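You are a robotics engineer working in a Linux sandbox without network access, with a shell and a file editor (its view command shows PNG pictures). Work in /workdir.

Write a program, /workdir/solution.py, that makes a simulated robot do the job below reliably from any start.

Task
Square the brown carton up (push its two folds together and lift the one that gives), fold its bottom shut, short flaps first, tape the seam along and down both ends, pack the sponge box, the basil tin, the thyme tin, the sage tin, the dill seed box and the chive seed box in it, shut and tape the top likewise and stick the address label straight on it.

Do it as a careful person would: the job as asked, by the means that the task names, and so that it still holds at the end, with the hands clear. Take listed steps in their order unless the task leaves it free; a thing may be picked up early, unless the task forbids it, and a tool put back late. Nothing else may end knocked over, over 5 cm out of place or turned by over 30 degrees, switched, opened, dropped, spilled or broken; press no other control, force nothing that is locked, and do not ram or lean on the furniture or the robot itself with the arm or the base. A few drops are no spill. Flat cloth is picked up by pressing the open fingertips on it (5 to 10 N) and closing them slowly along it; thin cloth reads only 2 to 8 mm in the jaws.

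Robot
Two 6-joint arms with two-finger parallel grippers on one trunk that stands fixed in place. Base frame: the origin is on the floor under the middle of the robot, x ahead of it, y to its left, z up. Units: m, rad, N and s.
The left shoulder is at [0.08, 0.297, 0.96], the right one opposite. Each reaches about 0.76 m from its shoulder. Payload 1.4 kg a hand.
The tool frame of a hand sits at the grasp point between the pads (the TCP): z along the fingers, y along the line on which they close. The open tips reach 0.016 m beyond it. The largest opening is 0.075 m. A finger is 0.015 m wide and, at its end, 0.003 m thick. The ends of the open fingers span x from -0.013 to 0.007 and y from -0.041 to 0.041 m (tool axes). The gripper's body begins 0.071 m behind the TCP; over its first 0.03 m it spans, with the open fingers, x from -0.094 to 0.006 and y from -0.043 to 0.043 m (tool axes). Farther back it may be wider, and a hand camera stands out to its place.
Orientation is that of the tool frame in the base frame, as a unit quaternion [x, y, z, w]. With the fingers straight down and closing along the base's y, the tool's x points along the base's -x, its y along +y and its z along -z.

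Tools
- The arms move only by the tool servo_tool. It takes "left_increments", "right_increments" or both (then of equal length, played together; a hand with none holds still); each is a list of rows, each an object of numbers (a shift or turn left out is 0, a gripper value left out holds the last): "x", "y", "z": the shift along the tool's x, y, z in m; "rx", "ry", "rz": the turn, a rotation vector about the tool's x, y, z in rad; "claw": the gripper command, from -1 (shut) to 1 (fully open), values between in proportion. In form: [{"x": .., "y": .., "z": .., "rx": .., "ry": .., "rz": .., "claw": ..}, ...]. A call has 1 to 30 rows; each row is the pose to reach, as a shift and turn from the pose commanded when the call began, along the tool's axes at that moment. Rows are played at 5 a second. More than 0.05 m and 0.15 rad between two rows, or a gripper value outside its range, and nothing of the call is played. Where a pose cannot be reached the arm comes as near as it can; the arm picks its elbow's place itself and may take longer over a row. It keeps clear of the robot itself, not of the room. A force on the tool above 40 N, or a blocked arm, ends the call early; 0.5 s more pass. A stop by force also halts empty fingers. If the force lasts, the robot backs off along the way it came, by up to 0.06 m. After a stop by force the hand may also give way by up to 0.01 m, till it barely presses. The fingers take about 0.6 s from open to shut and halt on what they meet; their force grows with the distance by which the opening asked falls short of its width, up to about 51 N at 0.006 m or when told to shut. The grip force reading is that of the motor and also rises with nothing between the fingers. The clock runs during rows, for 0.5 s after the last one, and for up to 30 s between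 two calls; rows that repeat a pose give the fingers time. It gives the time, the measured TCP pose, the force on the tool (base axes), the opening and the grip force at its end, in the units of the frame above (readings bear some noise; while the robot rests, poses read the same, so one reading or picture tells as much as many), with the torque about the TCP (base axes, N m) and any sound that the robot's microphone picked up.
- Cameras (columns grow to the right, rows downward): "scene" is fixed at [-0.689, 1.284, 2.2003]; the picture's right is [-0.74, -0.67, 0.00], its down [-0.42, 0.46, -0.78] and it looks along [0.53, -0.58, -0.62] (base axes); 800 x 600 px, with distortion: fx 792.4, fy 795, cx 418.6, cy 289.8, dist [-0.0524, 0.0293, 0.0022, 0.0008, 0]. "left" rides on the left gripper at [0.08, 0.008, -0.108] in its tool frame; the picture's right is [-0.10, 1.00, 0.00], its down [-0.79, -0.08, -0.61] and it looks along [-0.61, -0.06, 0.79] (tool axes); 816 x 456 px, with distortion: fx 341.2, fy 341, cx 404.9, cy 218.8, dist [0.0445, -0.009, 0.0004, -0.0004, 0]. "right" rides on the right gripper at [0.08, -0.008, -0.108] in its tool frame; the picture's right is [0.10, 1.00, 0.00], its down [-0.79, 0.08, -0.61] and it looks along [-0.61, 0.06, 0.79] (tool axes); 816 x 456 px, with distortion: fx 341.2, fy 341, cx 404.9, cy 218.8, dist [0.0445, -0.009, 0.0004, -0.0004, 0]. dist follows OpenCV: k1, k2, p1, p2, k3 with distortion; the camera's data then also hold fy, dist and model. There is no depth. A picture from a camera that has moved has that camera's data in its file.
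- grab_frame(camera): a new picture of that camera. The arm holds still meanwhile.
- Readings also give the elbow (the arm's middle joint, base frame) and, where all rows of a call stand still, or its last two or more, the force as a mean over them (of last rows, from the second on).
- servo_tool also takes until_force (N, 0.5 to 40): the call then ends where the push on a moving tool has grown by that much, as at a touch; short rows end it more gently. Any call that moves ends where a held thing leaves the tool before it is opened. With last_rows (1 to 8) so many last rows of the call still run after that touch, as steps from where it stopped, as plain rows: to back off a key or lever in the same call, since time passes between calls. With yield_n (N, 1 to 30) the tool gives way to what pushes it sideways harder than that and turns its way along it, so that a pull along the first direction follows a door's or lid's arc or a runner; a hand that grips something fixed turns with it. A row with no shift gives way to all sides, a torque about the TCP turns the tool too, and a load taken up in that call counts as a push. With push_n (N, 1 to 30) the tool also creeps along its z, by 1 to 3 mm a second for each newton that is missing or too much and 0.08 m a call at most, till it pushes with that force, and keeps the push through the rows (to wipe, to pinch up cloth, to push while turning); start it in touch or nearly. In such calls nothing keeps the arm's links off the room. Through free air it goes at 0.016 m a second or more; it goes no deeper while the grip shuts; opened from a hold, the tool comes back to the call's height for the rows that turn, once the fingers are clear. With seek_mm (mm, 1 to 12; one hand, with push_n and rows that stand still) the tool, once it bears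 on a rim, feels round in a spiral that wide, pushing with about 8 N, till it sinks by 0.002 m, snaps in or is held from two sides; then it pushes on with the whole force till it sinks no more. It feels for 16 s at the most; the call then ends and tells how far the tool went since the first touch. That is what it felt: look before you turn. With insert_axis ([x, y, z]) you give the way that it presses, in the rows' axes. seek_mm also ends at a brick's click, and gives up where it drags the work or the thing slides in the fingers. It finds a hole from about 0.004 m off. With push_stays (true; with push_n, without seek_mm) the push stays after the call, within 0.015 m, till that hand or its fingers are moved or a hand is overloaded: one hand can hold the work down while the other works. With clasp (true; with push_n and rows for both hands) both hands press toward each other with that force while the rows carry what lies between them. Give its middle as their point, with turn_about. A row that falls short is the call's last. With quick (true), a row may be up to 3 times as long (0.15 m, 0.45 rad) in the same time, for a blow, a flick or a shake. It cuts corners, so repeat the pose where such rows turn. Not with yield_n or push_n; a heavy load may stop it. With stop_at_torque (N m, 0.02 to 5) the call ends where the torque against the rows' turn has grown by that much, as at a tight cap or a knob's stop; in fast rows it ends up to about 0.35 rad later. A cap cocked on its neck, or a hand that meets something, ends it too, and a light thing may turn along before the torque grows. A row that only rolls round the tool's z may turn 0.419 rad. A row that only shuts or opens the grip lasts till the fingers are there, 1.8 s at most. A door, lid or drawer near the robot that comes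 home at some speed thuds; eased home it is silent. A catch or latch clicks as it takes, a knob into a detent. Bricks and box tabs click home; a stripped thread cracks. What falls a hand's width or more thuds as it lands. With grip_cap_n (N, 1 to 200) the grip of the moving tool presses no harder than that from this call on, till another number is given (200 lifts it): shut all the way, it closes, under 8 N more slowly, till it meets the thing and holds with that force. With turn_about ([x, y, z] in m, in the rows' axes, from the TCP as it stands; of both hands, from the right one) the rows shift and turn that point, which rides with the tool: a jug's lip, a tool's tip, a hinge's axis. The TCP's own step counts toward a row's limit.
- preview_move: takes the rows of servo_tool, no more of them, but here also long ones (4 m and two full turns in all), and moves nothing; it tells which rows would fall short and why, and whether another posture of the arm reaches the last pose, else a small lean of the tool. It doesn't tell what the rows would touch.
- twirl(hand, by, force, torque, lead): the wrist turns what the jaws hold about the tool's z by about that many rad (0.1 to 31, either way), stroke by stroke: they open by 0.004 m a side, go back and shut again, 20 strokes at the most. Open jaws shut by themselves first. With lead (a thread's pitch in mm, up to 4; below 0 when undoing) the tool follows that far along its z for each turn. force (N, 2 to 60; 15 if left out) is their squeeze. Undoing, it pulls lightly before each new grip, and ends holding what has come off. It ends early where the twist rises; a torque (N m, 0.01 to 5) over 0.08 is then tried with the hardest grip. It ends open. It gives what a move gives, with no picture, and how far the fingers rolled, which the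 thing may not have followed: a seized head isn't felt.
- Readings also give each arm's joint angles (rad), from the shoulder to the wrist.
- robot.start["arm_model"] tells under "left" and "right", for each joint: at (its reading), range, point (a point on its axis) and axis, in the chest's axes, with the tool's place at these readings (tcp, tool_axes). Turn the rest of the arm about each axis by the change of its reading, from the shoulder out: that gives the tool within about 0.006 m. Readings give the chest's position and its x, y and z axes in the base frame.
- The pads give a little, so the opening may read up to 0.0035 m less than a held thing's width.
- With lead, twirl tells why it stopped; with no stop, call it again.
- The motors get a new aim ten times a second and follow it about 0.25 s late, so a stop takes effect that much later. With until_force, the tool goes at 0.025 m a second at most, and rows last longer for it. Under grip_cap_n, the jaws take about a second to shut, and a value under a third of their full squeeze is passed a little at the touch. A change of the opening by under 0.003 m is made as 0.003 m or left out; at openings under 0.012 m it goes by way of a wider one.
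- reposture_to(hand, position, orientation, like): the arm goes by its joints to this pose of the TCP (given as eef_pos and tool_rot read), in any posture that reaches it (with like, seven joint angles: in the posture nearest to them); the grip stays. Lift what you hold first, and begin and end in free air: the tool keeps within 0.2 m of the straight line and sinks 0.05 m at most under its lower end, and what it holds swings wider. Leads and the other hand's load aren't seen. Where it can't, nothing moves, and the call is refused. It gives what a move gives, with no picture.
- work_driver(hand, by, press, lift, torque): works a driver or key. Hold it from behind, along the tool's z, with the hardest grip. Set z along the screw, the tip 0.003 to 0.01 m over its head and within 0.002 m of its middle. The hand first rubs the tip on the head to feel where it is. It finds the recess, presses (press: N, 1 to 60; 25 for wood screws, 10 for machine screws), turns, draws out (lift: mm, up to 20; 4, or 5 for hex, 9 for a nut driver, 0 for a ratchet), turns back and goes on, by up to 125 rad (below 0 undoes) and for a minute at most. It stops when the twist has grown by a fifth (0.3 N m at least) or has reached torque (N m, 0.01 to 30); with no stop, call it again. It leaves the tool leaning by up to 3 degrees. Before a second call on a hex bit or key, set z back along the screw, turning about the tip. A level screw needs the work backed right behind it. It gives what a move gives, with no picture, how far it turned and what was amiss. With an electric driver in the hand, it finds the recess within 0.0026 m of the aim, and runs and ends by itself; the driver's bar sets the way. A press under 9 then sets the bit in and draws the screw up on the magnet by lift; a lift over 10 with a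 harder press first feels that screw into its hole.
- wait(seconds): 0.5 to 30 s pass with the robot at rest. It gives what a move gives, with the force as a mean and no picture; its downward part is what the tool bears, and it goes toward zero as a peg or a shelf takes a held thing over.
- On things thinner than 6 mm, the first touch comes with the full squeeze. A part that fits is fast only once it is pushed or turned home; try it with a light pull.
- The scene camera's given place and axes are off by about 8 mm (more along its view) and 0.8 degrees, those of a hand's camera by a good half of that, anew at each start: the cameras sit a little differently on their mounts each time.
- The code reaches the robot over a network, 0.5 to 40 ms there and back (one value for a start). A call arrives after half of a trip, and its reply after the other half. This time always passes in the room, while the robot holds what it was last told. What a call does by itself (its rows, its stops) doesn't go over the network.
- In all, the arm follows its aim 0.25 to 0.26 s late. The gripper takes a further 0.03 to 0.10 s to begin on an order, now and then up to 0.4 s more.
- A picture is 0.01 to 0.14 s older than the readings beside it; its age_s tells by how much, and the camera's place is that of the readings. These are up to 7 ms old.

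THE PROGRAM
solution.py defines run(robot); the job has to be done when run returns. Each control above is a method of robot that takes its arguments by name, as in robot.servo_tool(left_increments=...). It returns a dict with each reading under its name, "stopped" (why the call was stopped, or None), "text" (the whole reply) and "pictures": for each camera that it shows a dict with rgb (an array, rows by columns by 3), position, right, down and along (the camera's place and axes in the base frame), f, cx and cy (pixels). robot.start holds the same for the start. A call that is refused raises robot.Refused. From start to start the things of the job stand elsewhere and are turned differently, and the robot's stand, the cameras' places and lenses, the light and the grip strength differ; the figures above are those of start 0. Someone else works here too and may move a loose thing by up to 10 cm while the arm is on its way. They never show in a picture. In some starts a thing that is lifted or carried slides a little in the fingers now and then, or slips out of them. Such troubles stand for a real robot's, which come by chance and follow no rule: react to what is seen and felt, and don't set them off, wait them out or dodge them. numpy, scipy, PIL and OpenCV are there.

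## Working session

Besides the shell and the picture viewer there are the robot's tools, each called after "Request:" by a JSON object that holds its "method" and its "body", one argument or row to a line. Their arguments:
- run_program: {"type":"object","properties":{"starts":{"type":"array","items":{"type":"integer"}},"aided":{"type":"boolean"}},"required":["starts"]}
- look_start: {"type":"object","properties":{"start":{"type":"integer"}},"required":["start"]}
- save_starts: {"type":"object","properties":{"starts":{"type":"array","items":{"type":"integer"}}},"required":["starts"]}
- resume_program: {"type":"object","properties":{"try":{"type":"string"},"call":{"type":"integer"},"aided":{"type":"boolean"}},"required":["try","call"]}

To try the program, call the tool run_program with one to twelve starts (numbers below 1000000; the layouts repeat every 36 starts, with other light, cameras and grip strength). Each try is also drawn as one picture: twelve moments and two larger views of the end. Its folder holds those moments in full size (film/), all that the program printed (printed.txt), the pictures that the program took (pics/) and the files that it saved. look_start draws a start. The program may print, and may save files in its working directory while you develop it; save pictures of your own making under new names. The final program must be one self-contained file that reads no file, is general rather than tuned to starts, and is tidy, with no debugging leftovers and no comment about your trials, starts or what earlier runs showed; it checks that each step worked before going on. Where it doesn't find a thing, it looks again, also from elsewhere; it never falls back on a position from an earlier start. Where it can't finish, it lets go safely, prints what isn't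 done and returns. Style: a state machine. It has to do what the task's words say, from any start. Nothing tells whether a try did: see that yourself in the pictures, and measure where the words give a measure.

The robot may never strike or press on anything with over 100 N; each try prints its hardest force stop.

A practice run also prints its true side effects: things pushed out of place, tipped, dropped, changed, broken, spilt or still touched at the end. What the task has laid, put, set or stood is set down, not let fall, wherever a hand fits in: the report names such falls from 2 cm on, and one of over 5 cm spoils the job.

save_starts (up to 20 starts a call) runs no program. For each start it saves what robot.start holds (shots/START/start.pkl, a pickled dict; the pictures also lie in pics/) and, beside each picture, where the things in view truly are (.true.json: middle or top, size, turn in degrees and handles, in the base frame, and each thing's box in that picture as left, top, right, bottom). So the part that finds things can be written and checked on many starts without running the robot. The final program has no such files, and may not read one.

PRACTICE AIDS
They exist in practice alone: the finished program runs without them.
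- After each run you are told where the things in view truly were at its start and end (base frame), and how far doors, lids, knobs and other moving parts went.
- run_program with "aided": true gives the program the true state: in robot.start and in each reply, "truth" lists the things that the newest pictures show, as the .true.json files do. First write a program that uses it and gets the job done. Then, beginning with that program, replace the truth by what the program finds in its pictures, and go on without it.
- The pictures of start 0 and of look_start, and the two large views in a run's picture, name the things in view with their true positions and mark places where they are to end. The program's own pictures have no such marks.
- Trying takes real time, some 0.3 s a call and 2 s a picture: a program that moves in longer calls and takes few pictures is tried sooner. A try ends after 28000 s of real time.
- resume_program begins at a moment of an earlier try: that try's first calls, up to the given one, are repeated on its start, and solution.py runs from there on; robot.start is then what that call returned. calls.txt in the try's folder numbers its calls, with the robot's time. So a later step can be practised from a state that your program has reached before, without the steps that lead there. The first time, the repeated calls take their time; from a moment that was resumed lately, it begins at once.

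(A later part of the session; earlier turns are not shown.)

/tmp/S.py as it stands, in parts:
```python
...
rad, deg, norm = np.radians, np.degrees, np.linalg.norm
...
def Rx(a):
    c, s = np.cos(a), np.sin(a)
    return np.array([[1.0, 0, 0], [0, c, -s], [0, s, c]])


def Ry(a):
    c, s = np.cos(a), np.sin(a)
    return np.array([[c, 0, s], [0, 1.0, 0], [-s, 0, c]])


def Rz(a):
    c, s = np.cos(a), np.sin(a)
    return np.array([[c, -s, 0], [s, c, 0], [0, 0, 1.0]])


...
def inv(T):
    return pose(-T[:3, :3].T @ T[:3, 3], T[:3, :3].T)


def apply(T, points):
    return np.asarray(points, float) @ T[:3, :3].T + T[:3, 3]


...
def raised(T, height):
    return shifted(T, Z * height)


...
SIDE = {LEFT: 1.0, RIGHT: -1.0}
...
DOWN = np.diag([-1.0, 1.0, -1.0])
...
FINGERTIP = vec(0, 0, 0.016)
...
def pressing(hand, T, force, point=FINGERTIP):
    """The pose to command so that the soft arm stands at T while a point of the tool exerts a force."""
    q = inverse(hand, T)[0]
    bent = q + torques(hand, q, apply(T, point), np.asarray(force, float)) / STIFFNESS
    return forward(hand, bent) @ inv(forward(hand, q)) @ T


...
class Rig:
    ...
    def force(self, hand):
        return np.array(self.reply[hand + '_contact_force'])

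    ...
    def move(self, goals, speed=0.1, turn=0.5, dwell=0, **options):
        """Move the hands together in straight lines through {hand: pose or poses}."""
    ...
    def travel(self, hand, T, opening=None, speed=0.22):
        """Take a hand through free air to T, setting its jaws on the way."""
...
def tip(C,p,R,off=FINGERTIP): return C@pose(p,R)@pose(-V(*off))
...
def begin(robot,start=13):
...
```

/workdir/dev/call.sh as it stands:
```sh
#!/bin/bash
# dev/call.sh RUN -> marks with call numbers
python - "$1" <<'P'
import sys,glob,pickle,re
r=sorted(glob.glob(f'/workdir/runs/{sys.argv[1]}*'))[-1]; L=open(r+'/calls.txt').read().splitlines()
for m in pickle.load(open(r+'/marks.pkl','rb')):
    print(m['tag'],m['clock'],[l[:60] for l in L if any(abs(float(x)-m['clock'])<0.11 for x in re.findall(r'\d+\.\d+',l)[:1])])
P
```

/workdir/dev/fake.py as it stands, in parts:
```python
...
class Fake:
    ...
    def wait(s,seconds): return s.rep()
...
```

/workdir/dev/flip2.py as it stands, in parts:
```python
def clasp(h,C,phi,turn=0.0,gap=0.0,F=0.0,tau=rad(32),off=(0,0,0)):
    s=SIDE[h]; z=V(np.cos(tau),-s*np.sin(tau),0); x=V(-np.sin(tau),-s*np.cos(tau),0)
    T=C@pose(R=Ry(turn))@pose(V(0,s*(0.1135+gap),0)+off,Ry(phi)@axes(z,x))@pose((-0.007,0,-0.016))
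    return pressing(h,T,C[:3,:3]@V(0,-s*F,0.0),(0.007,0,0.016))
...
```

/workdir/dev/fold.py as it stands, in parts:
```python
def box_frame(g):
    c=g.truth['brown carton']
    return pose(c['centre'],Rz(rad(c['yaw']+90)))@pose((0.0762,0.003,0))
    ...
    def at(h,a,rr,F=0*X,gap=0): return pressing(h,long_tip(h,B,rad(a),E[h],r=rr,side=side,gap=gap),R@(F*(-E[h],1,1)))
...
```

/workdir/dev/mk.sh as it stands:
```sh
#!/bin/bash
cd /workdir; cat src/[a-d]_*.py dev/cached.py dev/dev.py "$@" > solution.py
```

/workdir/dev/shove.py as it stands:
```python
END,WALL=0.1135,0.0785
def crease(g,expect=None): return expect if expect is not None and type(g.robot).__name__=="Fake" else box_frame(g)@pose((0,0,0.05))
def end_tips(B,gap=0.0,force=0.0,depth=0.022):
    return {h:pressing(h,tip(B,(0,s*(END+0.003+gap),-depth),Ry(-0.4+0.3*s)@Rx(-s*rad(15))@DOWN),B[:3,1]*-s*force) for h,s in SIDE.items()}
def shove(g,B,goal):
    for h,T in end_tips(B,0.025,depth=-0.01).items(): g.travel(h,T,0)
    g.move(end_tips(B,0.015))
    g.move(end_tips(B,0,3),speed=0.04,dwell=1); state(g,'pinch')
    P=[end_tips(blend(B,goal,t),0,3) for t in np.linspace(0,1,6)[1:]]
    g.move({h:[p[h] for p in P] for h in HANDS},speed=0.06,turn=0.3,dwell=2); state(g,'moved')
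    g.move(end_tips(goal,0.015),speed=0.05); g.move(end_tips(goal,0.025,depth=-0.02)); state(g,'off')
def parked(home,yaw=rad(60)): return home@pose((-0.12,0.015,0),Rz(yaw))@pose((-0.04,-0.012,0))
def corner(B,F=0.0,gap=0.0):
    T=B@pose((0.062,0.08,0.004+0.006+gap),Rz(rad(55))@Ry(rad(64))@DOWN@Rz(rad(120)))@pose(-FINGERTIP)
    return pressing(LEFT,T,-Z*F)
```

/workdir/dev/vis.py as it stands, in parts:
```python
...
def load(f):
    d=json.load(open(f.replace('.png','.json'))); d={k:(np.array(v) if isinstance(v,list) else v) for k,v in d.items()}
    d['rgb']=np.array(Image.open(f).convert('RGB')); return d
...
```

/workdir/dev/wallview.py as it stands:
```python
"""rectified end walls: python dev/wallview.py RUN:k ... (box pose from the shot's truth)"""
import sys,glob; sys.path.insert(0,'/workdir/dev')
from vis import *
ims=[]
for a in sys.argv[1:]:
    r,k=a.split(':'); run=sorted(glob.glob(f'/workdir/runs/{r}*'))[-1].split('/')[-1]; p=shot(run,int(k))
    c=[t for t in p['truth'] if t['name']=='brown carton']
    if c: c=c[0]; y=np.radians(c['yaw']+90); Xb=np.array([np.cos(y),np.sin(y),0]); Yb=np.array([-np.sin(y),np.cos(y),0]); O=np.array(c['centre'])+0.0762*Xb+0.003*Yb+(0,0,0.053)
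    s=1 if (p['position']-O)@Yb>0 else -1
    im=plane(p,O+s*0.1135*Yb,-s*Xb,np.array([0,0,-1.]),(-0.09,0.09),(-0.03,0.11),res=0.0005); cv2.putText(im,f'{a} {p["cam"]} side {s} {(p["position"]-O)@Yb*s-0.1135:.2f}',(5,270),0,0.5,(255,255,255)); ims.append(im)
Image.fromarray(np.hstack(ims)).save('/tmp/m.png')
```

Request:
{"method": "resume_program", "body": {
  "try": "049_start13",
  "call": 82,
  "aided": true
}}

```text
start 13: the program ran to its end; ended at 228 s after 23 calls; force stops 0; side effects: pa gun is still touched; carton back bottom is still touched; carton front bottom is still touched; picture: runs/061_start13/film.png
truly, at the start (base frame, m): brown carton middle [0.397, 0.074, 0.742], turned -80.0 degrees; sponge box middle [0.458, 0.271, 0.77], turned 175.0 degrees; brown carton inside top [0.353, 0.067, 0.818], turned -80.0 degrees; basil tin middle [0.385, 0.453, 0.765], turned 164.0 degrees; thyme tin middle [0.373, 0.366, 0.765], turned 172.0 degrees; sage tin middle [0.361, 0.279, 0.765], turned -180.0 degrees; dill seed box middle [0.482, 0.442, 0.761], turned 169.0 degrees; chive seed box middle [0.471, 0.36, 0.761], turned 172.0 degrees; address label middle [0.402, -0.449, 0.824], turned -90.0 degrees; brown carton front bottom flap middle [0.309, 0.059, 0.742], turned to 0.0 degrees (shut 90.0, open 0.0); brown carton left bottom flap middle [0.307, 0.094, 0.748], turned to 0.0 degrees (shut 90.0, open 0.0); brown carton back bottom flap middle [0.334, -0.089, 0.751], turned to 0.0 degrees (shut 90.0, open 0.0); goods board middle [0.423, 0.359, 0.744], turned 172.0 degrees; brown carton left wall middle [0.391, 0.109, 0.748], turned to 2.0 degrees (shut 90.0, open 0.0); brown carton back wall middle [0.422, -0.074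, 0.751], turned to 178.0 degrees (shut 90.0, open 0.0); brown carton left top flap middle [0.474, 0.123, 0.748], turned to 0.0 degrees (shut 90.0, open 0.0)
truly, at the end (base frame, m): brown carton middle [0.366, -0.012, 0.87], turned -77.0 degrees; sponge box middle [0.458, 0.272, 0.77], turned 175.0 degrees; brown carton inside top [0.44, 0.008, 0.915], turned -77.0 degrees; basil tin middle [0.385, 0.453, 0.765], turned 164.0 degrees; thyme tin middle [0.373, 0.366, 0.765], turned 172.0 degrees; sage tin middle [0.362, 0.279, 0.765], turned -180.0 degrees; dill seed box middle [0.482, 0.442, 0.761], turned 170.0 degrees; address label middle [0.402, -0.449, 0.824], turned -90.0 degrees; brown carton left bottom flap middle [0.422, 0.076, 0.914], turned to 90.0 degrees (shut 90.0, open 0.0); green tape gun middle [0.494, -0.232, 1.045], turned 106.0 degrees; brown carton front bottom flap middle [0.402, -0.001, 0.92], turned to 90.3 degrees (shut 90.0, open 0.0); brown carton back bottom flap middle [0.479, 0.011, 0.921], turned to 90.3 degrees (shut 90.0, open 0.0); brown carton back wall middle [0.516, 0.019, 0.87], turned to 92.3 degrees (shut 90.0, open 0.0); brown carton right bottom flap middle [0.459, -0.066, 0.919], turned to 91.0 degrees (shut 90.0, open 0.0); brown carton front top flap middle [0.368, -0.014, 0.781], turned to 2.7 degrees (shut 90.0, open 0.0); brown carton right wall middle [0.467, -0.105, 0.874], turned to 87.7 degrees (shut 90.0, open 0.0)
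truly, parts that move: brown carton front bottom flap turns from 90 (shut) to 0 (open) degrees: 0 at the start, 0 to 90.3 on the way, 90.3 at the end; brown carton left bottom flap turns from 90 (shut) to 0 (open) degrees: 0 at the start, 0 to 90 on the way, 90 at the end; brown carton back bottom flap turns from 90 (shut) to 0 (open) degrees: 0 at the start, 0 to 90.3 on the way, 90.3 at the end; brown carton left wall turns from 90 (shut) to 0 (open) degrees: 2 at the start, 2 to 2 on the way, 2 at the end; brown carton back wall turns from 90 (shut) to 0 (open) degrees: 178 at the start, 92 to 178 on the way, 92.3 at the end; brown carton left top flap turns from 90 (shut) to 0 (open) degrees: 0 at the start, 0 to 0 on the way, 0 at the end; brown carton right bottom flap turns from 90 (shut) to 0 (open) degrees: 91 at the start, 91 to 91 on the way, 91 at the end; brown carton right wall turns from 90 (shut) to 0 (open) degrees: 87.4 at the start, 87.4 to 88 on the way, 87.7 at the end
 resumed 049 ready
  hold [-22.8  -0.6   0. ] res [-0.2  1.3  0.5 -0.4  1.4 -0.5 -0.2]
held [-144.2    5.2  -49. ] 0.0 [-0.5 -0.5 -1.2] box [  1.  77. -49.] -78.0 90 [90, 0, 92, 90, 2, 90, 91, 88] []
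MARK near 197.1
0 [-121.1   -0.2  -46.1] -0.4 [-5.8 -1.4 -5.4] box [  1.  75. -46.] -78.0 90 [90, 0, 92, 90, 2, 90, 91, 88] []
0 [-117.2    0.1  -15.8] -0.7 [-2.6 -0.4 -7.6] box [  4.  76. -44.] -77.0 90 [90, 0, 92, 90, 3, 90, 91, 88] []
-20 [-127.2    1.5  -49.5] -19.5 [-5.8  0.  -4.8] box [ -2.  76. -47.] -77.0 90 [90, 92, 90, 3, 90, 91, 88] []
-20 [-125.4    2.9  -19.7] -19.5 [-1.6 -0.1 -7.3] box [ -1.  76. -46.] -77.0 90 [90, 92, 90, 3, 90, 91, 88] []
-35 [-127.5   -0.9  -47.6] -34.6 [-4.3 -2.6 -6.3] box [ -2.  75. -47.] -77.0 90 [90, 92, 90, 3, 90, 91, 88] []
-35 [-125.6    2.1  -19.3] -34.6 [-3.4 -1.4 -7.3] box [ -1.  76. -47.] -77.0 90 [90, 92, 90, 3, 90, 91, 88] []
-50 [-127.2   -0.8  -50.1] -49.8 [-7.  -2.3 -5.8] box [ -1.  76. -47.] -77.0 90 [90, 92, 90, 3, 90, 91, 88] []
-50 [-125.4    1.8  -22.6] -49.6 [-3.6  0.  -6.8] box [ -1.  76. -47.] -77.0 90 [90, 92, 90, 3, 90, 91, 88] []
```

```bash
cd /workdir; python dev/sm.py 061 2 3 4 5 -c 4 -s 0.85 -crop 400 230 560 390
```

```text
(no output)
```

View /tmp/m.png

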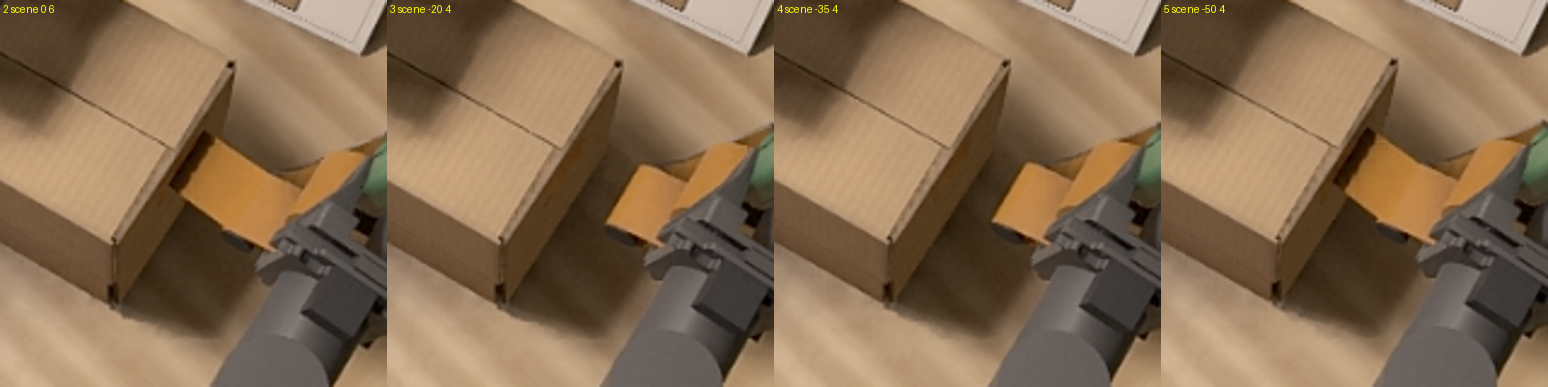

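```bash
cd /workdir; python dev/wallview.py 060:1 060:2; python - <<'E'
import pickle,numpy as np
from PIL import Image
P=pickle.load(open('/workdir/dev/poster.pkl','rb')); im=P if isinstance(P,np.ndarray) else [v for v in (P.values() if isinstance(P,dict) else P) if isinstance(v,np.ndarray) and v.ndim==3][0]
print(im.shape); a=Image.open('/tmp/m.png'); b=Image.fromarray(im.astype('uint8')); b=b.resize((900,int(900*b.height/b.width)))
W=Image.new('RGB',(900,a.height+b.height)); W.paste(a,(0,0)); W.paste(b,(0,a.height)); W.save('/tmp/m.png')
E
```

```text
(529, 743, 3)
```

View /tmp/m.png

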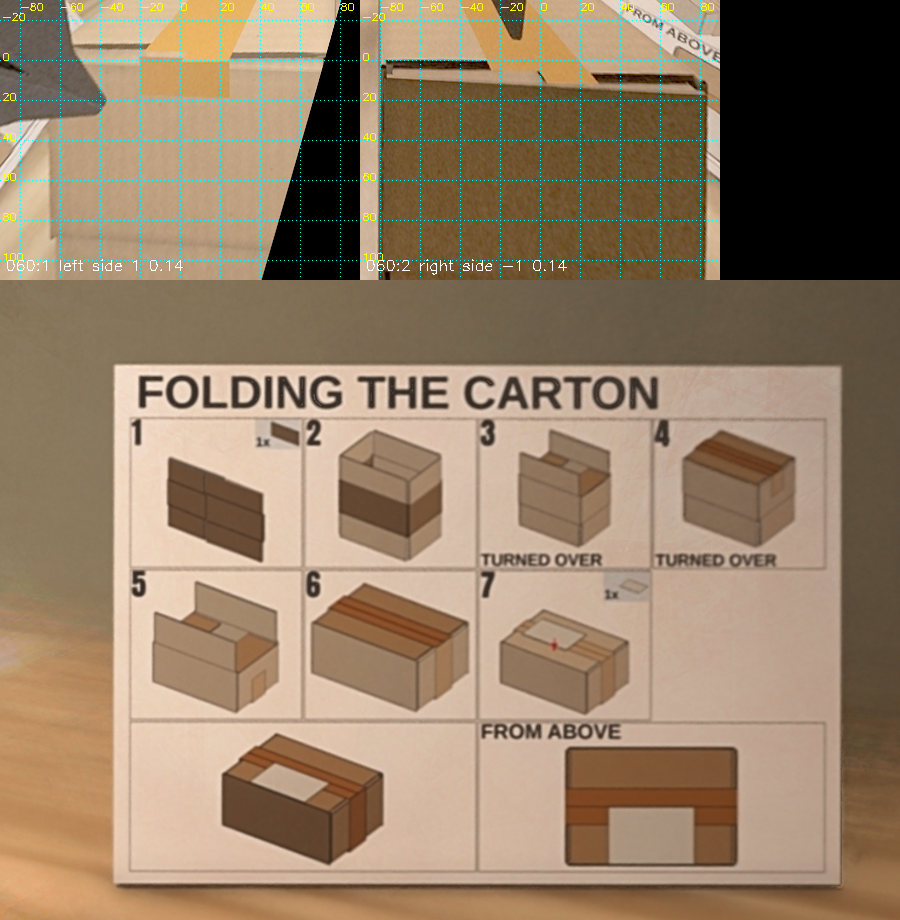

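```bash
cd /workdir; dev/call.sh 060; cat > dev/e21.py <<'E'
def run(robot):
    g=begin(robot); B=crease(g); g.obstacles.pop('flaps',None)
    def rep(tag):
        c=g.truth['brown carton']; Bc=box_frame(g); print(tag,c['centre'],c['yaw'],c['tilt'],*[((apply(inv(Bc)@g.at(h),(0.007,0,0.016))*1e3).round(),g.force(h)) for h in HANDS])
    for F,w,tau in ((7,0.05,32),(14,0.05,32),(7,0.0,32),(7,0.05,50)):
        C=box_frame(g); C[2,3]=0.865
        both=lambda dz=0,**k:{h:clasp(h,raised(C,dz),rad(60),tau=rad(tau),**k) for h in HANDS}
        for h,T in both(gap=0.025).items(): g.travel(h,T,w)
        g.move(both(F=F),speed=0.05,dwell=2); rep(f'clasp {F} {w} {tau}')
        for dz in (0.008,0.02): g.move(both(dz,F=F),speed=0.04); rep(dz)
        robot.wait(seconds=2); g.move(both(dz,F=F)); rep('later')
        g.move(both(F=F),speed=0.04); g.move(both(gap=0.025))
E
dev/mk.sh dev/flip1.py dev/fold.py dev/gun2.py dev/tape.py dev/shove.py dev/flip2.py dev/e21.py; python dev/fake.py 060_start13 back 2>&1 | grep -i "limit\|error\|MARK\|FAKE\|Trouble" | cut -c1-200
```

```text
back 310.8 ['129 310.8 s servo_tool', '130 310.8 s grab_frame']
lying 336.5 ['140 336.5 s servo_tool']
```

Request:
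{"method": "resume_program", "body": {
  "try": "060_start13",
  "call": 130,
  "aided": true
}}

```text
start 13: the program ran to its end; ended at 369 s after 37 calls; force stops 0; side effects: none; picture: runs/062_start13/film.png
truly, at the start (base frame, m): brown carton middle [0.397, 0.074, 0.742], turned -80.0 degrees; sponge box middle [0.458, 0.271, 0.77], turned 175.0 degrees; brown carton inside top [0.353, 0.067, 0.818], turned -80.0 degrees; basil tin middle [0.385, 0.453, 0.765], turned 164.0 degrees; thyme tin middle [0.373, 0.366, 0.765], turned 172.0 degrees; sage tin middle [0.361, 0.279, 0.765], turned -180.0 degrees; dill seed box middle [0.482, 0.442, 0.761], turned 169.0 degrees; chive seed box middle [0.471, 0.36, 0.761], turned 172.0 degrees; address label middle [0.402, -0.449, 0.824], turned -90.0 degrees; brown carton front bottom flap middle [0.309, 0.059, 0.742], turned to 0.0 degrees (shut 90.0, open 0.0); brown carton left bottom flap middle [0.307, 0.094, 0.748], turned to 0.0 degrees (shut 90.0, open 0.0); brown carton back bottom flap middle [0.334, -0.089, 0.751], turned to 0.0 degrees (shut 90.0, open 0.0); goods board middle [0.423, 0.359, 0.744], turned 172.0 degrees; brown carton left wall middle [0.391, 0.109, 0.748], turned to 2.0 degrees (shut 90.0, open 0.0); brown carton back wall middle [0.422, -0.074, 0.751], turned to 178.0 degrees (shut 90.0, open 0.0); brown carton left top flap middle [0.474, 0.123, 0.748], turned to 0.0 degrees (shut 90.0, open 0.0)
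truly, at the end (base frame, m): brown carton middle [0.364, 0.009, 0.866], turned -82.0 degrees; sponge box middle [0.458, 0.272, 0.77], turned 175.0 degrees; brown carton inside top [0.44, 0.02, 0.911], turned -82.0 degrees; basil tin middle [0.385, 0.453, 0.765], turned 164.0 degrees; thyme tin middle [0.373, 0.366, 0.765], turned 172.0 degrees; sage tin middle [0.362, 0.279, 0.765], turned -180.0 degrees; chive seed box middle [0.471, 0.361, 0.761], turned 172.0 degrees; address label middle [0.402, -0.449, 0.824], turned -90.0 degrees; brown carton right wall middle [0.457, -0.094, 0.866], turned to 87.4 degrees (shut 90.0, open 0.0); brown carton left wall middle [0.425, 0.128, 0.866], turned to 87.4 degrees (shut 90.0, open 0.0); brown carton right bottom flap middle [0.453, -0.056, 0.913], turned to 90.8 degrees (shut 90.0, open 0.0); brown carton left bottom flap middle [0.429, 0.09, 0.913], turned to 89.7 degrees (shut 90.0, open 0.0); brown carton left top flap middle [0.425, 0.128, 0.782], turned to 0.0 degrees (shut 90.0, open 0.0); brown carton right top flap middle [0.457, -0.094, 0.782], turned to -0.0 degrees (shut 90.0, open 0.0); brown carton front bottom flap middle [0.402, 0.015, 0.917], turned to 89.9 degrees (shut 90.0, open 0.0); brown carton back bottom flap middle [0.479, 0.019, 0.917], turned to 90.0 degrees (shut 90.0, open 0.0)
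truly, parts that move: brown carton front bottom flap turns from 90 (shut) to 0 (open) degrees: 0 at the start, 0 to 90.2 on the way, 89.9 at the end; brown carton left bottom flap turns from 90 (shut) to 0 (open) degrees: 0 at the start, 0 to 90 on the way, 89.7 at the end; brown carton back bottom flap turns from 90 (shut) to 0 (open) degrees: 0 at the start, 0 to 90.3 on the way, 90 at the end; brown carton left wall turns from 90 (shut) to 0 (open) degrees: 2 at the start, 2 to 87.4 on the way, 87.4 at the end; brown carton back wall turns from 90 (shut) to 0 (open) degrees: 178 at the start, 92.6 to 178 on the way, 92.6 at the end; brown carton left top flap turns from 90 (shut) to 0 (open) degrees: 0 at the start, 0 to 0 on the way, 0 at the end; brown carton back top flap turns from 90 (shut) to 0 (open) degrees: 0.5 at the start, 0.5 to 0.5 on the way, 0.5 at the end; brown carton right bottom flap turns from 90 (shut) to 0 (open) degrees: 91 at the start, 90.8 to 91 on the way, 90.8 at the end
 resumed 060 back
clasp 7 0.05 32 [0.359, -0.004, 0.866] -87.0 90 (array([  0., 105.,   2.]), array([-2.8,  8.1,  1. ])) (array([  -9., -116.,    2.]), array([-3.5, -7.7,  0.5]))
0.008 [0.359, -0.003, 0.866] -87.0 90 (array([ -1., 104.,   8.]), array([ 0.6,  6.7, -2.5])) (array([  -7., -117.,    9.]), array([ 0.8, -8. , -3.1]))
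0.02 [0.359, -0.003, 0.866] -87.0 90 (array([ -0., 104.,  21.]), array([ 2.3,  5.5, -2.6])) (array([  -8., -117.,   22.]), array([ 1.4, -7.5, -3.8]))
later [0.359, -0.003, 0.866] -87.0 90 (array([  0., 104.,  21.]), array([ 0.7,  5.3, -2.3])) (array([  -8., -116.,   22.]), array([ 0.5, -6.8, -2. ]))
clasp 14 0.05 32 [0.361, 0.002, 0.866] -85.0 90 (array([ -3., 102.,   8.]), array([-1.6, 15.9,  1.6])) (array([  -9., -114.,    6.]), array([ -3.4, -15.9,   0.9]))
0.008 [0.361, 0.001, 0.866] -85.0 90 (array([ -1., 103.,  13.]), array([ 0.1, 16.3, -3.2])) (array([  -9., -113.,   10.]), array([  1.6, -17.3,   0.2]))
0.02 [0.361, 0.001, 0.866] -85.0 90 (array([ -0., 103.,  24.]), array([-1.2, 14.4, -3.8])) (array([  -8., -114.,   22.]), array([  1.3, -13.5,  -3.4]))
later [0.361, 0.001, 0.866] -85.0 90 (array([ -0., 102.,  24.]), array([-1.1, 14.1, -2.3])) (array([  -7., -114.,   23.]), array([  3.3, -14.2,  -2.3]))
clasp 7 0.0 32 [0.361, 0.007, 0.866] -84.0 90 (array([ -1., 104.,   2.]), array([-2.5,  8. ,  2. ])) (array([  -8., -116.,    1.]), array([ 0. , -8.2, -0.9]))
0.008 [0.361, 0.007, 0.866] -84.0 90 (array([  1., 104.,   8.]), array([-0.8,  7.8, -4.2])) (array([  -5., -117.,    9.]), array([ 2. , -8.1, -2.9]))
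0.02 [0.361, 0.007, 0.866] -84.0 90 (array([  1., 104.,  20.]), array([ 0.2,  6.4, -3.6])) (array([  -5., -116.,   21.]), array([ 0.4, -7.7, -3.3]))
later [0.361, 0.007, 0.866] -84.0 90 (array([  1., 104.,  21.]), array([-0.4,  6.4, -2.4])) (array([  -5., -116.,   21.]), array([ 0.5, -7.5, -3.5]))
clasp 7 0.05 50 [0.364, 0.009, 0.866] -82.0 90 (array([ -4., 105.,   1.]), array([ 1.8,  7.8, -0.7])) (array([ -12., -116.,    3.]), array([ 3.2, -7. , -2.3]))
0.008 [0.364, 0.009, 0.866] -82.0 90 (array([ -3., 105.,   8.]), array([-2.3,  3.6, -1.8])) (array([ -11., -116.,   10.]), array([ 1.2, -6.1, -2.9]))
0.02 [0.364, 0.009, 0.866] -82.0 90 (array([ -1., 106.,  20.]), array([-0.6,  3.9, -3.6])) (array([ -10., -116.,   22.]), array([ 0.9, -5.1, -3.3]))
later [0.364, 0.009, 0.866] -82.0 90 (array([ -1., 106.,  20.]), array([ 0.2,  3.7, -2.7])) (array([ -10., -116.,   22.]), array([ 0.5, -6.1, -2. ]))
```

```bash
cd /workdir; cat > dev/e21.py <<'E'
def run(robot):
    g=begin(robot); B=crease(g); g.obstacles.pop('flaps',None)
    def rep(tag):
        c=g.truth['brown carton']; Bc=box_frame(g); print(tag,c['centre'],c['yaw'],c['tilt'],*[((apply(inv(Bc)@g.at(h),(0.0,0,0.016))*1e3).round(),g.force(h)) for h in HANDS])
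    for F,w,lean,z in ((7,0,72,0.01),(7,0,55,0.01),(7,0,35,0.02),(7,0,15,0.03)):
        C=box_frame(g); C[2,3]=0.865
        both=lambda dz=0,gap=0,F=0:{h:pressing(h,tip(raised(C,dz),(-0.004*s,s*(0.114+gap),z),Ry(-0.15)@Rx(-s*rad(lean))@DOWN),C[:3,1]*-s*F) for h,s in SIDE.items()}
        for h,T in both(gap=0.025).items(): g.travel(h,T,w)
        g.move(both(F=F),speed=0.05,dwell=2); rep(f'clasp {F} {w} {lean}')
        g.move(both(0.015,F=F),speed=0.04); rep('up')
        g.move(both(0.015,F=F),dwell=10); rep('later')
        g.move(both(F=F),speed=0.04); g.move(both(gap=0.025))
E
dev/mk.sh dev/flip1.py dev/fold.py dev/gun2.py dev/tape.py dev/shove.py dev/flip2.py dev/e21.py; python dev/fake.py 060_start13 back 2>&1 | grep -i "limit\|error\|MARK\|FAKE\|Trouble" | cut -c1-200; grep -h "turned\|mid\|grip" runs/040_start13/printed.txt
```

```text
grip left p=[0.347 0.013 0.995] err=[ 0. -2.  2.] rot=[-0. -0. -0.] F=[-0.6  1.2  1.6] w=0.0025
mid left p=[0.427 0.04  1.042] err=[-1.  3. -2.] rot=[ 1. -0.  0.] F=[-5.7  3.3 -4.3] w=0.0025
turned left p=[0.482 0.053 0.996] err=[4. 0. 5.] rot=[-0. -2.  0.] F=[-6.7  2.7  2.6] w=0.0025
```

Request:
{"method": "resume_program", "body": {
  "try": "060_start13",
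  "call": 130,
  "aided": true
}}

```text
start 13: the program ran to its end; ended at 364 s after 28 calls; force stops 0; side effects: none; picture: runs/063_start13/film.png
truly, at the start (base frame, m): brown carton middle [0.397, 0.074, 0.742], turned -80.0 degrees; sponge box middle [0.458, 0.271, 0.77], turned 175.0 degrees; brown carton inside top [0.353, 0.067, 0.818], turned -80.0 degrees; basil tin middle [0.385, 0.453, 0.765], turned 164.0 degrees; thyme tin middle [0.373, 0.366, 0.765], turned 172.0 degrees; sage tin middle [0.361, 0.279, 0.765], turned -180.0 degrees; dill seed box middle [0.482, 0.442, 0.761], turned 169.0 degrees; chive seed box middle [0.471, 0.36, 0.761], turned 172.0 degrees; address label middle [0.402, -0.449, 0.824], turned -90.0 degrees; brown carton front bottom flap middle [0.309, 0.059, 0.742], turned to 0.0 degrees (shut 90.0, open 0.0); brown carton left bottom flap middle [0.307, 0.094, 0.748], turned to 0.0 degrees (shut 90.0, open 0.0); brown carton back bottom flap middle [0.334, -0.089, 0.751], turned to 0.0 degrees (shut 90.0, open 0.0); goods board middle [0.423, 0.359, 0.744], turned 172.0 degrees; brown carton left wall middle [0.391, 0.109, 0.748], turned to 2.0 degrees (shut 90.0, open 0.0); brown carton back wall middle [0.422, -0.074, 0.751], turned to 178.0 degrees (shut 90.0, open 0.0); brown carton left top flap middle [0.474, 0.123, 0.748], turned to 0.0 degrees (shut 90.0, open 0.0)
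truly, at the end (base frame, m): brown carton middle [0.358, 0.011, 0.866], turned -83.0 degrees; sponge box middle [0.458, 0.272, 0.77], turned 175.0 degrees; brown carton inside top [0.434, 0.021, 0.911], turned -83.0 degrees; basil tin middle [0.385, 0.453, 0.765], turned 164.0 degrees; thyme tin middle [0.373, 0.366, 0.765], turned 172.0 degrees; sage tin middle [0.362, 0.279, 0.765], turned -180.0 degrees; chive seed box middle [0.471, 0.361, 0.761], turned 172.0 degrees; address label middle [0.402, -0.449, 0.824], turned -90.0 degrees; brown carton right wall middle [0.449, -0.093, 0.866], turned to 87.4 degrees (shut 90.0, open 0.0); brown carton left wall middle [0.42, 0.128, 0.866], turned to 87.4 degrees (shut 90.0, open 0.0); brown carton right bottom flap middle [0.445, -0.055, 0.913], turned to 90.8 degrees (shut 90.0, open 0.0); brown carton left bottom flap middle [0.423, 0.09, 0.913], turned to 89.7 degrees (shut 90.0, open 0.0); brown carton right top flap middle [0.449, -0.093, 0.782], turned to -0.0 degrees (shut 90.0, open 0.0); brown carton left top flap middle [0.42, 0.128, 0.782], turned to 0.0 degrees (shut 90.0, open 0.0); brown carton front bottom flap middle [0.396, 0.016, 0.917], turned to 89.9 degrees (shut 90.0, open 0.0); brown carton back bottom flap middle [0.473, 0.019, 0.917], turned to 90.0 degrees (shut 90.0, open 0.0)
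truly, parts that move: brown carton front bottom flap turns from 90 (shut) to 0 (open) degrees: 0 at the start, 0 to 90.1 on the way, 89.9 at the end; brown carton left bottom flap turns from 90 (shut) to 0 (open) degrees: 0 at the start, 0 to 89.9 on the way, 89.7 at the end; brown carton back bottom flap turns from 90 (shut) to 0 (open) degrees: 0 at the start, 0 to 90.2 on the way, 90 at the end; brown carton left wall turns from 90 (shut) to 0 (open) degrees: 2 at the start, 2 to 87.4 on the way, 87.4 at the end; brown carton back wall turns from 90 (shut) to 0 (open) degrees: 178 at the start, 178 to 178 on the way, 178 at the end; brown carton left top flap turns from 90 (shut) to 0 (open) degrees: 0 at the start, 0 to 0 on the way, 0 at the end; brown carton right bottom flap turns from 90 (shut) to 0 (open) degrees: 90.9 at the start, 90.8 to 90.9 on the way, 90.8 at the end; brown carton right wall turns from 90 (shut) to 0 (open) degrees: 87.4 at the start, 87.4 to 87.4 on the way, 87.4 at the end
 resumed 060 back
clasp 7 0 72 [0.356, -0.001, 0.866] -89.0 90 (array([ -5., 106.,  11.]), array([ 3.7,  7.9, -1.1])) (array([   4., -118.,   12.]), array([ 4. , -6.9, -2.3]))
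up [0.355, -0.001, 0.879] -89.0 90 (array([ -6., 106.,  11.]), array([ 1.2,  2.9, -3.2])) (array([   4., -118.,   12.]), array([ 0. , -3.2, -2.9]))
later [0.355, -0.001, 0.879] -89.0 90 (array([ -5., 106.,  12.]), array([ 0. ,  4.4, -3.7])) (array([   4., -118.,   13.]), array([ 1.4, -4.7, -2.5]))
clasp 7 0 55 [0.359, 0.002, 0.866] -86.0 90 (array([ -4., 105.,  14.]), array([-4. ,  7.4,  0.6])) (array([  -7., -118.,   11.]), array([ 2.5, -7. , -3. ]))
up [0.36, 0.002, 0.867] -86.0 90 (array([ -4., 106.,  24.]), array([ 1.6,  6.1, -1.8])) (array([  -7., -118.,   25.]), array([ 1.1, -6.9, -2.4]))
later [0.36, 0.002, 0.867] -86.0 90 (array([ -4., 106.,  24.]), array([ 1.6,  6. , -1.8])) (array([  -7., -118.,   25.]), array([ 0.3, -6.8, -1.9]))
clasp 7 0 35 [0.359, 0.008, 0.866] -86.0 90 (array([ -5., 105.,  23.]), array([ 0.9, 10.2,  4.5])) (array([   2., -118.,   23.]), array([ -0.8, -10.3,   1.3]))
up [0.36, 0.006, 0.878] -85.0 91 (array([ -6., 107.,  22.]), array([-0.4,  8.2, -3. ])) (array([   3., -117.,   22.]), array([ 0.2, -7.6, -3.9]))
later [0.36, 0.006, 0.878] -85.0 91 (array([ -5., 107.,  22.]), array([-0.6,  8.5, -1.2])) (array([   3., -117.,   22.]), array([ 1. , -7.8, -2.1]))
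clasp 7 0 15 [0.359, 0.013, 0.866] -84.0 90 (array([ -4., 105.,  32.]), array([-4.4, 10.5,  0.8])) (array([   5., -118.,   32.]), array([ -3.2, -11.8,   1.1]))
up [0.359, 0.011, 0.878] -83.0 90 (array([ -5., 106.,  31.]), array([ 3.2,  6.8, -0.2])) (array([   6., -117.,   32.]), array([-2.8, -9.7, -2.8]))
later [0.359, 0.011, 0.878] -83.0 90 (array([ -5., 106.,  31.]), array([ 0.9,  7.6, -1.7])) (array([   6., -117.,   32.]), array([-2. , -9.4, -1. ]))
```

```bash
cd /workdir; cat > dev/e21.py <<'E'
def run(robot):
    g=begin(robot); B=crease(g); g.obstacles.pop('flaps',None)
    for lean,roll,x,z in ((55,0,0,0.01),(55,0,0.04,0.01),(45,0,0,0.01),(35,0,0,0.01),(35,0,0.04,-0.01),(28,0,0,0.02),(65,0,0,0.01),(35,20,0,0.01),(35,-20,0,0.01),(35,-90,0,0.01),(35,-90,0.04,0.01),(70,-90,0.0,0.03),(35,0,0,0.01)):
        C=box_frame(g); C[2,3]=0.865
        both=lambda dz=0,gap=0,F=0:{h:pressing(h,tip(raised(C,dz),(x-0.005*s,s*(0.114+gap),z),Ry(-0.3)@Rx(-s*rad(lean))@DOWN@Rz(s*rad(roll))),C[:3,1]*-s*F) for h,s in SIDE.items()}
        try:
            for h,T in both(gap=0.02).items(): g.travel(h,T,0)
        except Trouble: print('skip',lean,roll); continue
        g.move(both(F=7),speed=0.06,dwell=1); a=[apply(inv(box_frame(g))@g.at(h),FINGERTIP) for h in HANDS]; f=[g.force(h)[1] for h in HANDS]
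        g.move(both(0.012,F=7),speed=0.04); b=[apply(inv(box_frame(g))@g.at(h),FINGERTIP) for h in HANDS]
        print(lean,roll,x,z,g.truth['brown carton']['centre'][2],g.truth['brown carton']['yaw'],(np.array(a)*1e3).round().ravel(),f,((np.array(b)-a)*1e3).round().ravel())
        g.move({h:[both(F=7)[h],both(gap=0.02)[h]] for h in HANDS},speed=0.06)
E
dev/mk.sh dev/flip1.py dev/fold.py dev/gun2.py dev/tape.py dev/shove.py dev/flip2.py dev/e21.py; python dev/fake.py 060_start13 back 2>&1 | grep -i "limit\|error\|MARK\|FAKE\|Trouble\|skip" | cut -c1-200
```

```text
(no output)
```

Request:
{"method": "resume_program", "body": {
  "try": "060_start13",
  "call": 130,
  "aided": true
}}

```text
start 13: the program ran to its end; ended at 435 s after 65 calls; force stops 1, the hardest at 40 N; side effects: none; picture: runs/064_start13/film.png
truly, at the start (base frame, m): brown carton middle [0.397, 0.074, 0.742], turned -80.0 degrees; sponge box middle [0.458, 0.271, 0.77], turned 175.0 degrees; brown carton inside top [0.353, 0.067, 0.818], turned -80.0 degrees; basil tin middle [0.385, 0.453, 0.765], turned 164.0 degrees; thyme tin middle [0.373, 0.366, 0.765], turned 172.0 degrees; sage tin middle [0.361, 0.279, 0.765], turned -180.0 degrees; dill seed box middle [0.482, 0.442, 0.761], turned 169.0 degrees; chive seed box middle [0.471, 0.36, 0.761], turned 172.0 degrees; address label middle [0.402, -0.449, 0.824], turned -90.0 degrees; brown carton front bottom flap middle [0.309, 0.059, 0.742], turned to 0.0 degrees (shut 90.0, open 0.0); brown carton left bottom flap middle [0.307, 0.094, 0.748], turned to 0.0 degrees (shut 90.0, open 0.0); brown carton back bottom flap middle [0.334, -0.089, 0.751], turned to 0.0 degrees (shut 90.0, open 0.0);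 goods board middle [0.423, 0.359, 0.744], turned 172.0 degrees; brown carton left wall middle [0.391, 0.109, 0.748], turned to 2.0 degrees (shut 90.0, open 0.0); brown carton back wall middle [0.422, -0.074, 0.751], turned to 178.0 degrees (shut 90.0, open 0.0); brown carton left top flap middle [0.474, 0.123, 0.748], turned to 0.0 degrees (shut 90.0, open 0.0)
truly, at the end (base frame, m): brown carton middle [0.367, 0.02, 0.866], turned -52.0 degrees; sponge box middle [0.458, 0.272, 0.77], turned 175.0 degrees; brown carton inside top [0.427, 0.067, 0.911], turned -52.0 degrees; basil tin middle [0.385, 0.453, 0.765], turned 164.0 degrees; dill seed box middle [0.482, 0.442, 0.761], turned 170.0 degrees; chive seed box middle [0.471, 0.361, 0.761], turned 172.0 degrees; address label middle [0.402, -0.449, 0.824], turned -90.0 degrees; brown carton right wall middle [0.499, -0.023, 0.866], turned to 87.4 degrees (shut 90.0, open 0.0); brown carton left wall middle [0.36, 0.152, 0.866], turned to 87.4 degrees (shut 90.0, open 0.0); brown carton right bottom flap middle [0.476, 0.008, 0.913], turned to 90.4 degrees (shut 90.0, open 0.0); brown carton left bottom flap middle [0.382, 0.122, 0.913], turned to 89.7 degrees (shut 90.0, open 0.0); brown carton right top flap middle [0.499, -0.023, 0.782], turned to -0.0 degrees (shut 90.0, open 0.0); brown carton left top flap middle [0.36, 0.153, 0.782], turned to 0.0 degrees (shut 90.0, open 0.0); brown carton front bottom flap middle [0.397, 0.043, 0.917], turned to 89.8 degrees (shut 90.0, open 0.0); brown carton back bottom flap middle [0.462, 0.086, 0.917], turned to 89.9 degrees (shut 90.0, open 0.0); brown carton back wall middle [0.491, 0.11, 0.866], turned to 92.6 degrees (shut 90.0, open 0.0)
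truly, parts that move: brown carton front bottom flap turns from 90 (shut) to 0 (open) degrees: 0 at the start, 0 to 90.1 on the way, 89.8 at the end; brown carton left bottom flap turns from 90 (shut) to 0 (open) degrees: 0 at the start, 0 to 89.9 on the way, 89.7 at the end; brown carton back bottom flap turns from 90 (shut) to 0 (open) degrees: 0 at the start, 0 to 90.2 on the way, 89.9 at the end; brown carton left wall turns from 90 (shut) to 0 (open) degrees: 2 at the start, 2 to 87.4 on the way, 87.4 at the end; brown carton back wall turns from 90 (shut) to 0 (open) degrees: 178 at the start, 92.6 to 178 on the way, 92.6 at the end; brown carton left top flap turns from 90 (shut) to 0 (open) degrees: 0 at the start, 0 to 0 on the way, 0 at the end; brown carton right bottom flap turns from 90 (shut) to 0 (open) degrees: 90.9 at the start, 90.4 to 90.9 on the way, 90.4 at the end; brown carton right wall turns from 90 (shut) to 0 (open) degrees: 87.4 at the start, 87.4 to 87.4 on the way, 87.4 at the end
 resumed 060 back
55 0 0 0.01 0.867 -86.0 [  -5.  105.   13.   -5. -117.   12.] [np.float64(9.1), np.float64(-8.3)] [-0.  0.  9. -0. -1.  9.]
55 0 0.04 0.01 0.869 -83.0 [  38.  102.   14.   34. -120.   13.] [np.float64(8.2), np.float64(-7.6)] [-2.  2.  6.  0.  1.  6.]
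45 0 0 0.01 0.875 -80.0 [  -4.  105.   12.   -4. -118.   12.] [np.float64(7.9), np.float64(-8.5)] [ 1.  0. -0.  0. -0.  0.]
35 0 0 0.01 0.874 -79.0 [  -6.  105.   12.    2. -117.   12.] [np.float64(12.1), np.float64(-8.9)] [ 2. -0.  1. -0. -1.  1.]
35 0 0.04 -0.01 0.867 -78.0 [  36.  104.   -6.   41. -117.   -7.] [np.float64(8.7), np.float64(-9.7)] [0. 1. 6. 0. 0. 7.]
28 0 0 0.02 0.873 -76.0 [  -1.  104.   23.    2. -118.   22.] [np.float64(10.9), np.float64(-8.1)] [-0.  0.  1.  0.  0.  1.]
65 0 0 0.01 0.866 -74.0 [  -2.  106.   12.   -3. -117.   13.] [np.float64(6.9), np.float64(-6.7)] [-1.  1. 11.  1.  0. 11.]
35 20 0 0.01 0.874 -71.0 [  -2.  107.   12.   -1. -118.    9.] [np.float64(11.7), np.float64(-10.2)] [ 0.  1. -0. -0. -0.  3.]
35 -20 0 0.01 0.874 -70.0 [  -7.  108.   12.    2. -117.   12.] [np.float64(10.6), np.float64(-10.6)] [ 2.  0. -1. -0. -1. -0.]
35 -90 0 0.01 0.866 -65.0 [  -0.  110.    9.   -6. -119.    9.] [np.float64(9.6), np.float64(-8.5)] [ 0.  1. 10. -0. -0. 12.]
  limit left -0.05
  limit left -0.05
35 -90 0.04 0.01 0.866 -60.0 [  46.  107.   11.   39. -122.    9.] [np.float64(8.3), np.float64(-7.5)] [-2.  2.  9.  1.  2. 12.]
  limit left -0.05
  limit left -0.32
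  limit right -0.34
  limit left -0.32
  limit right -0.36
70 -90 0.0 0.03 0.866 -53.0 [   5.  108.   32.   -1. -123.   16.] [np.float64(1.3), np.float64(3.6)] [-1. -1. 12.  2.  1. 11.]
  limit left -0.26
  limit right -0.39
  limit right -0.03
  limit right -0.06
  STOP 432.7 stopped in row 2 (right hand): the force on the tool passed its limit at 40 N (the readings are from after the stop); the commanded pose is now the measured one []
35 0 0 0.01 0.866 -50.0 [  -3.  106.   13.   13. -121.   13.] [np.float64(9.6), np.float64(-11.6)] [  2.   3.   8.  -9.  -2. -19.]
  limit right -0.1
```

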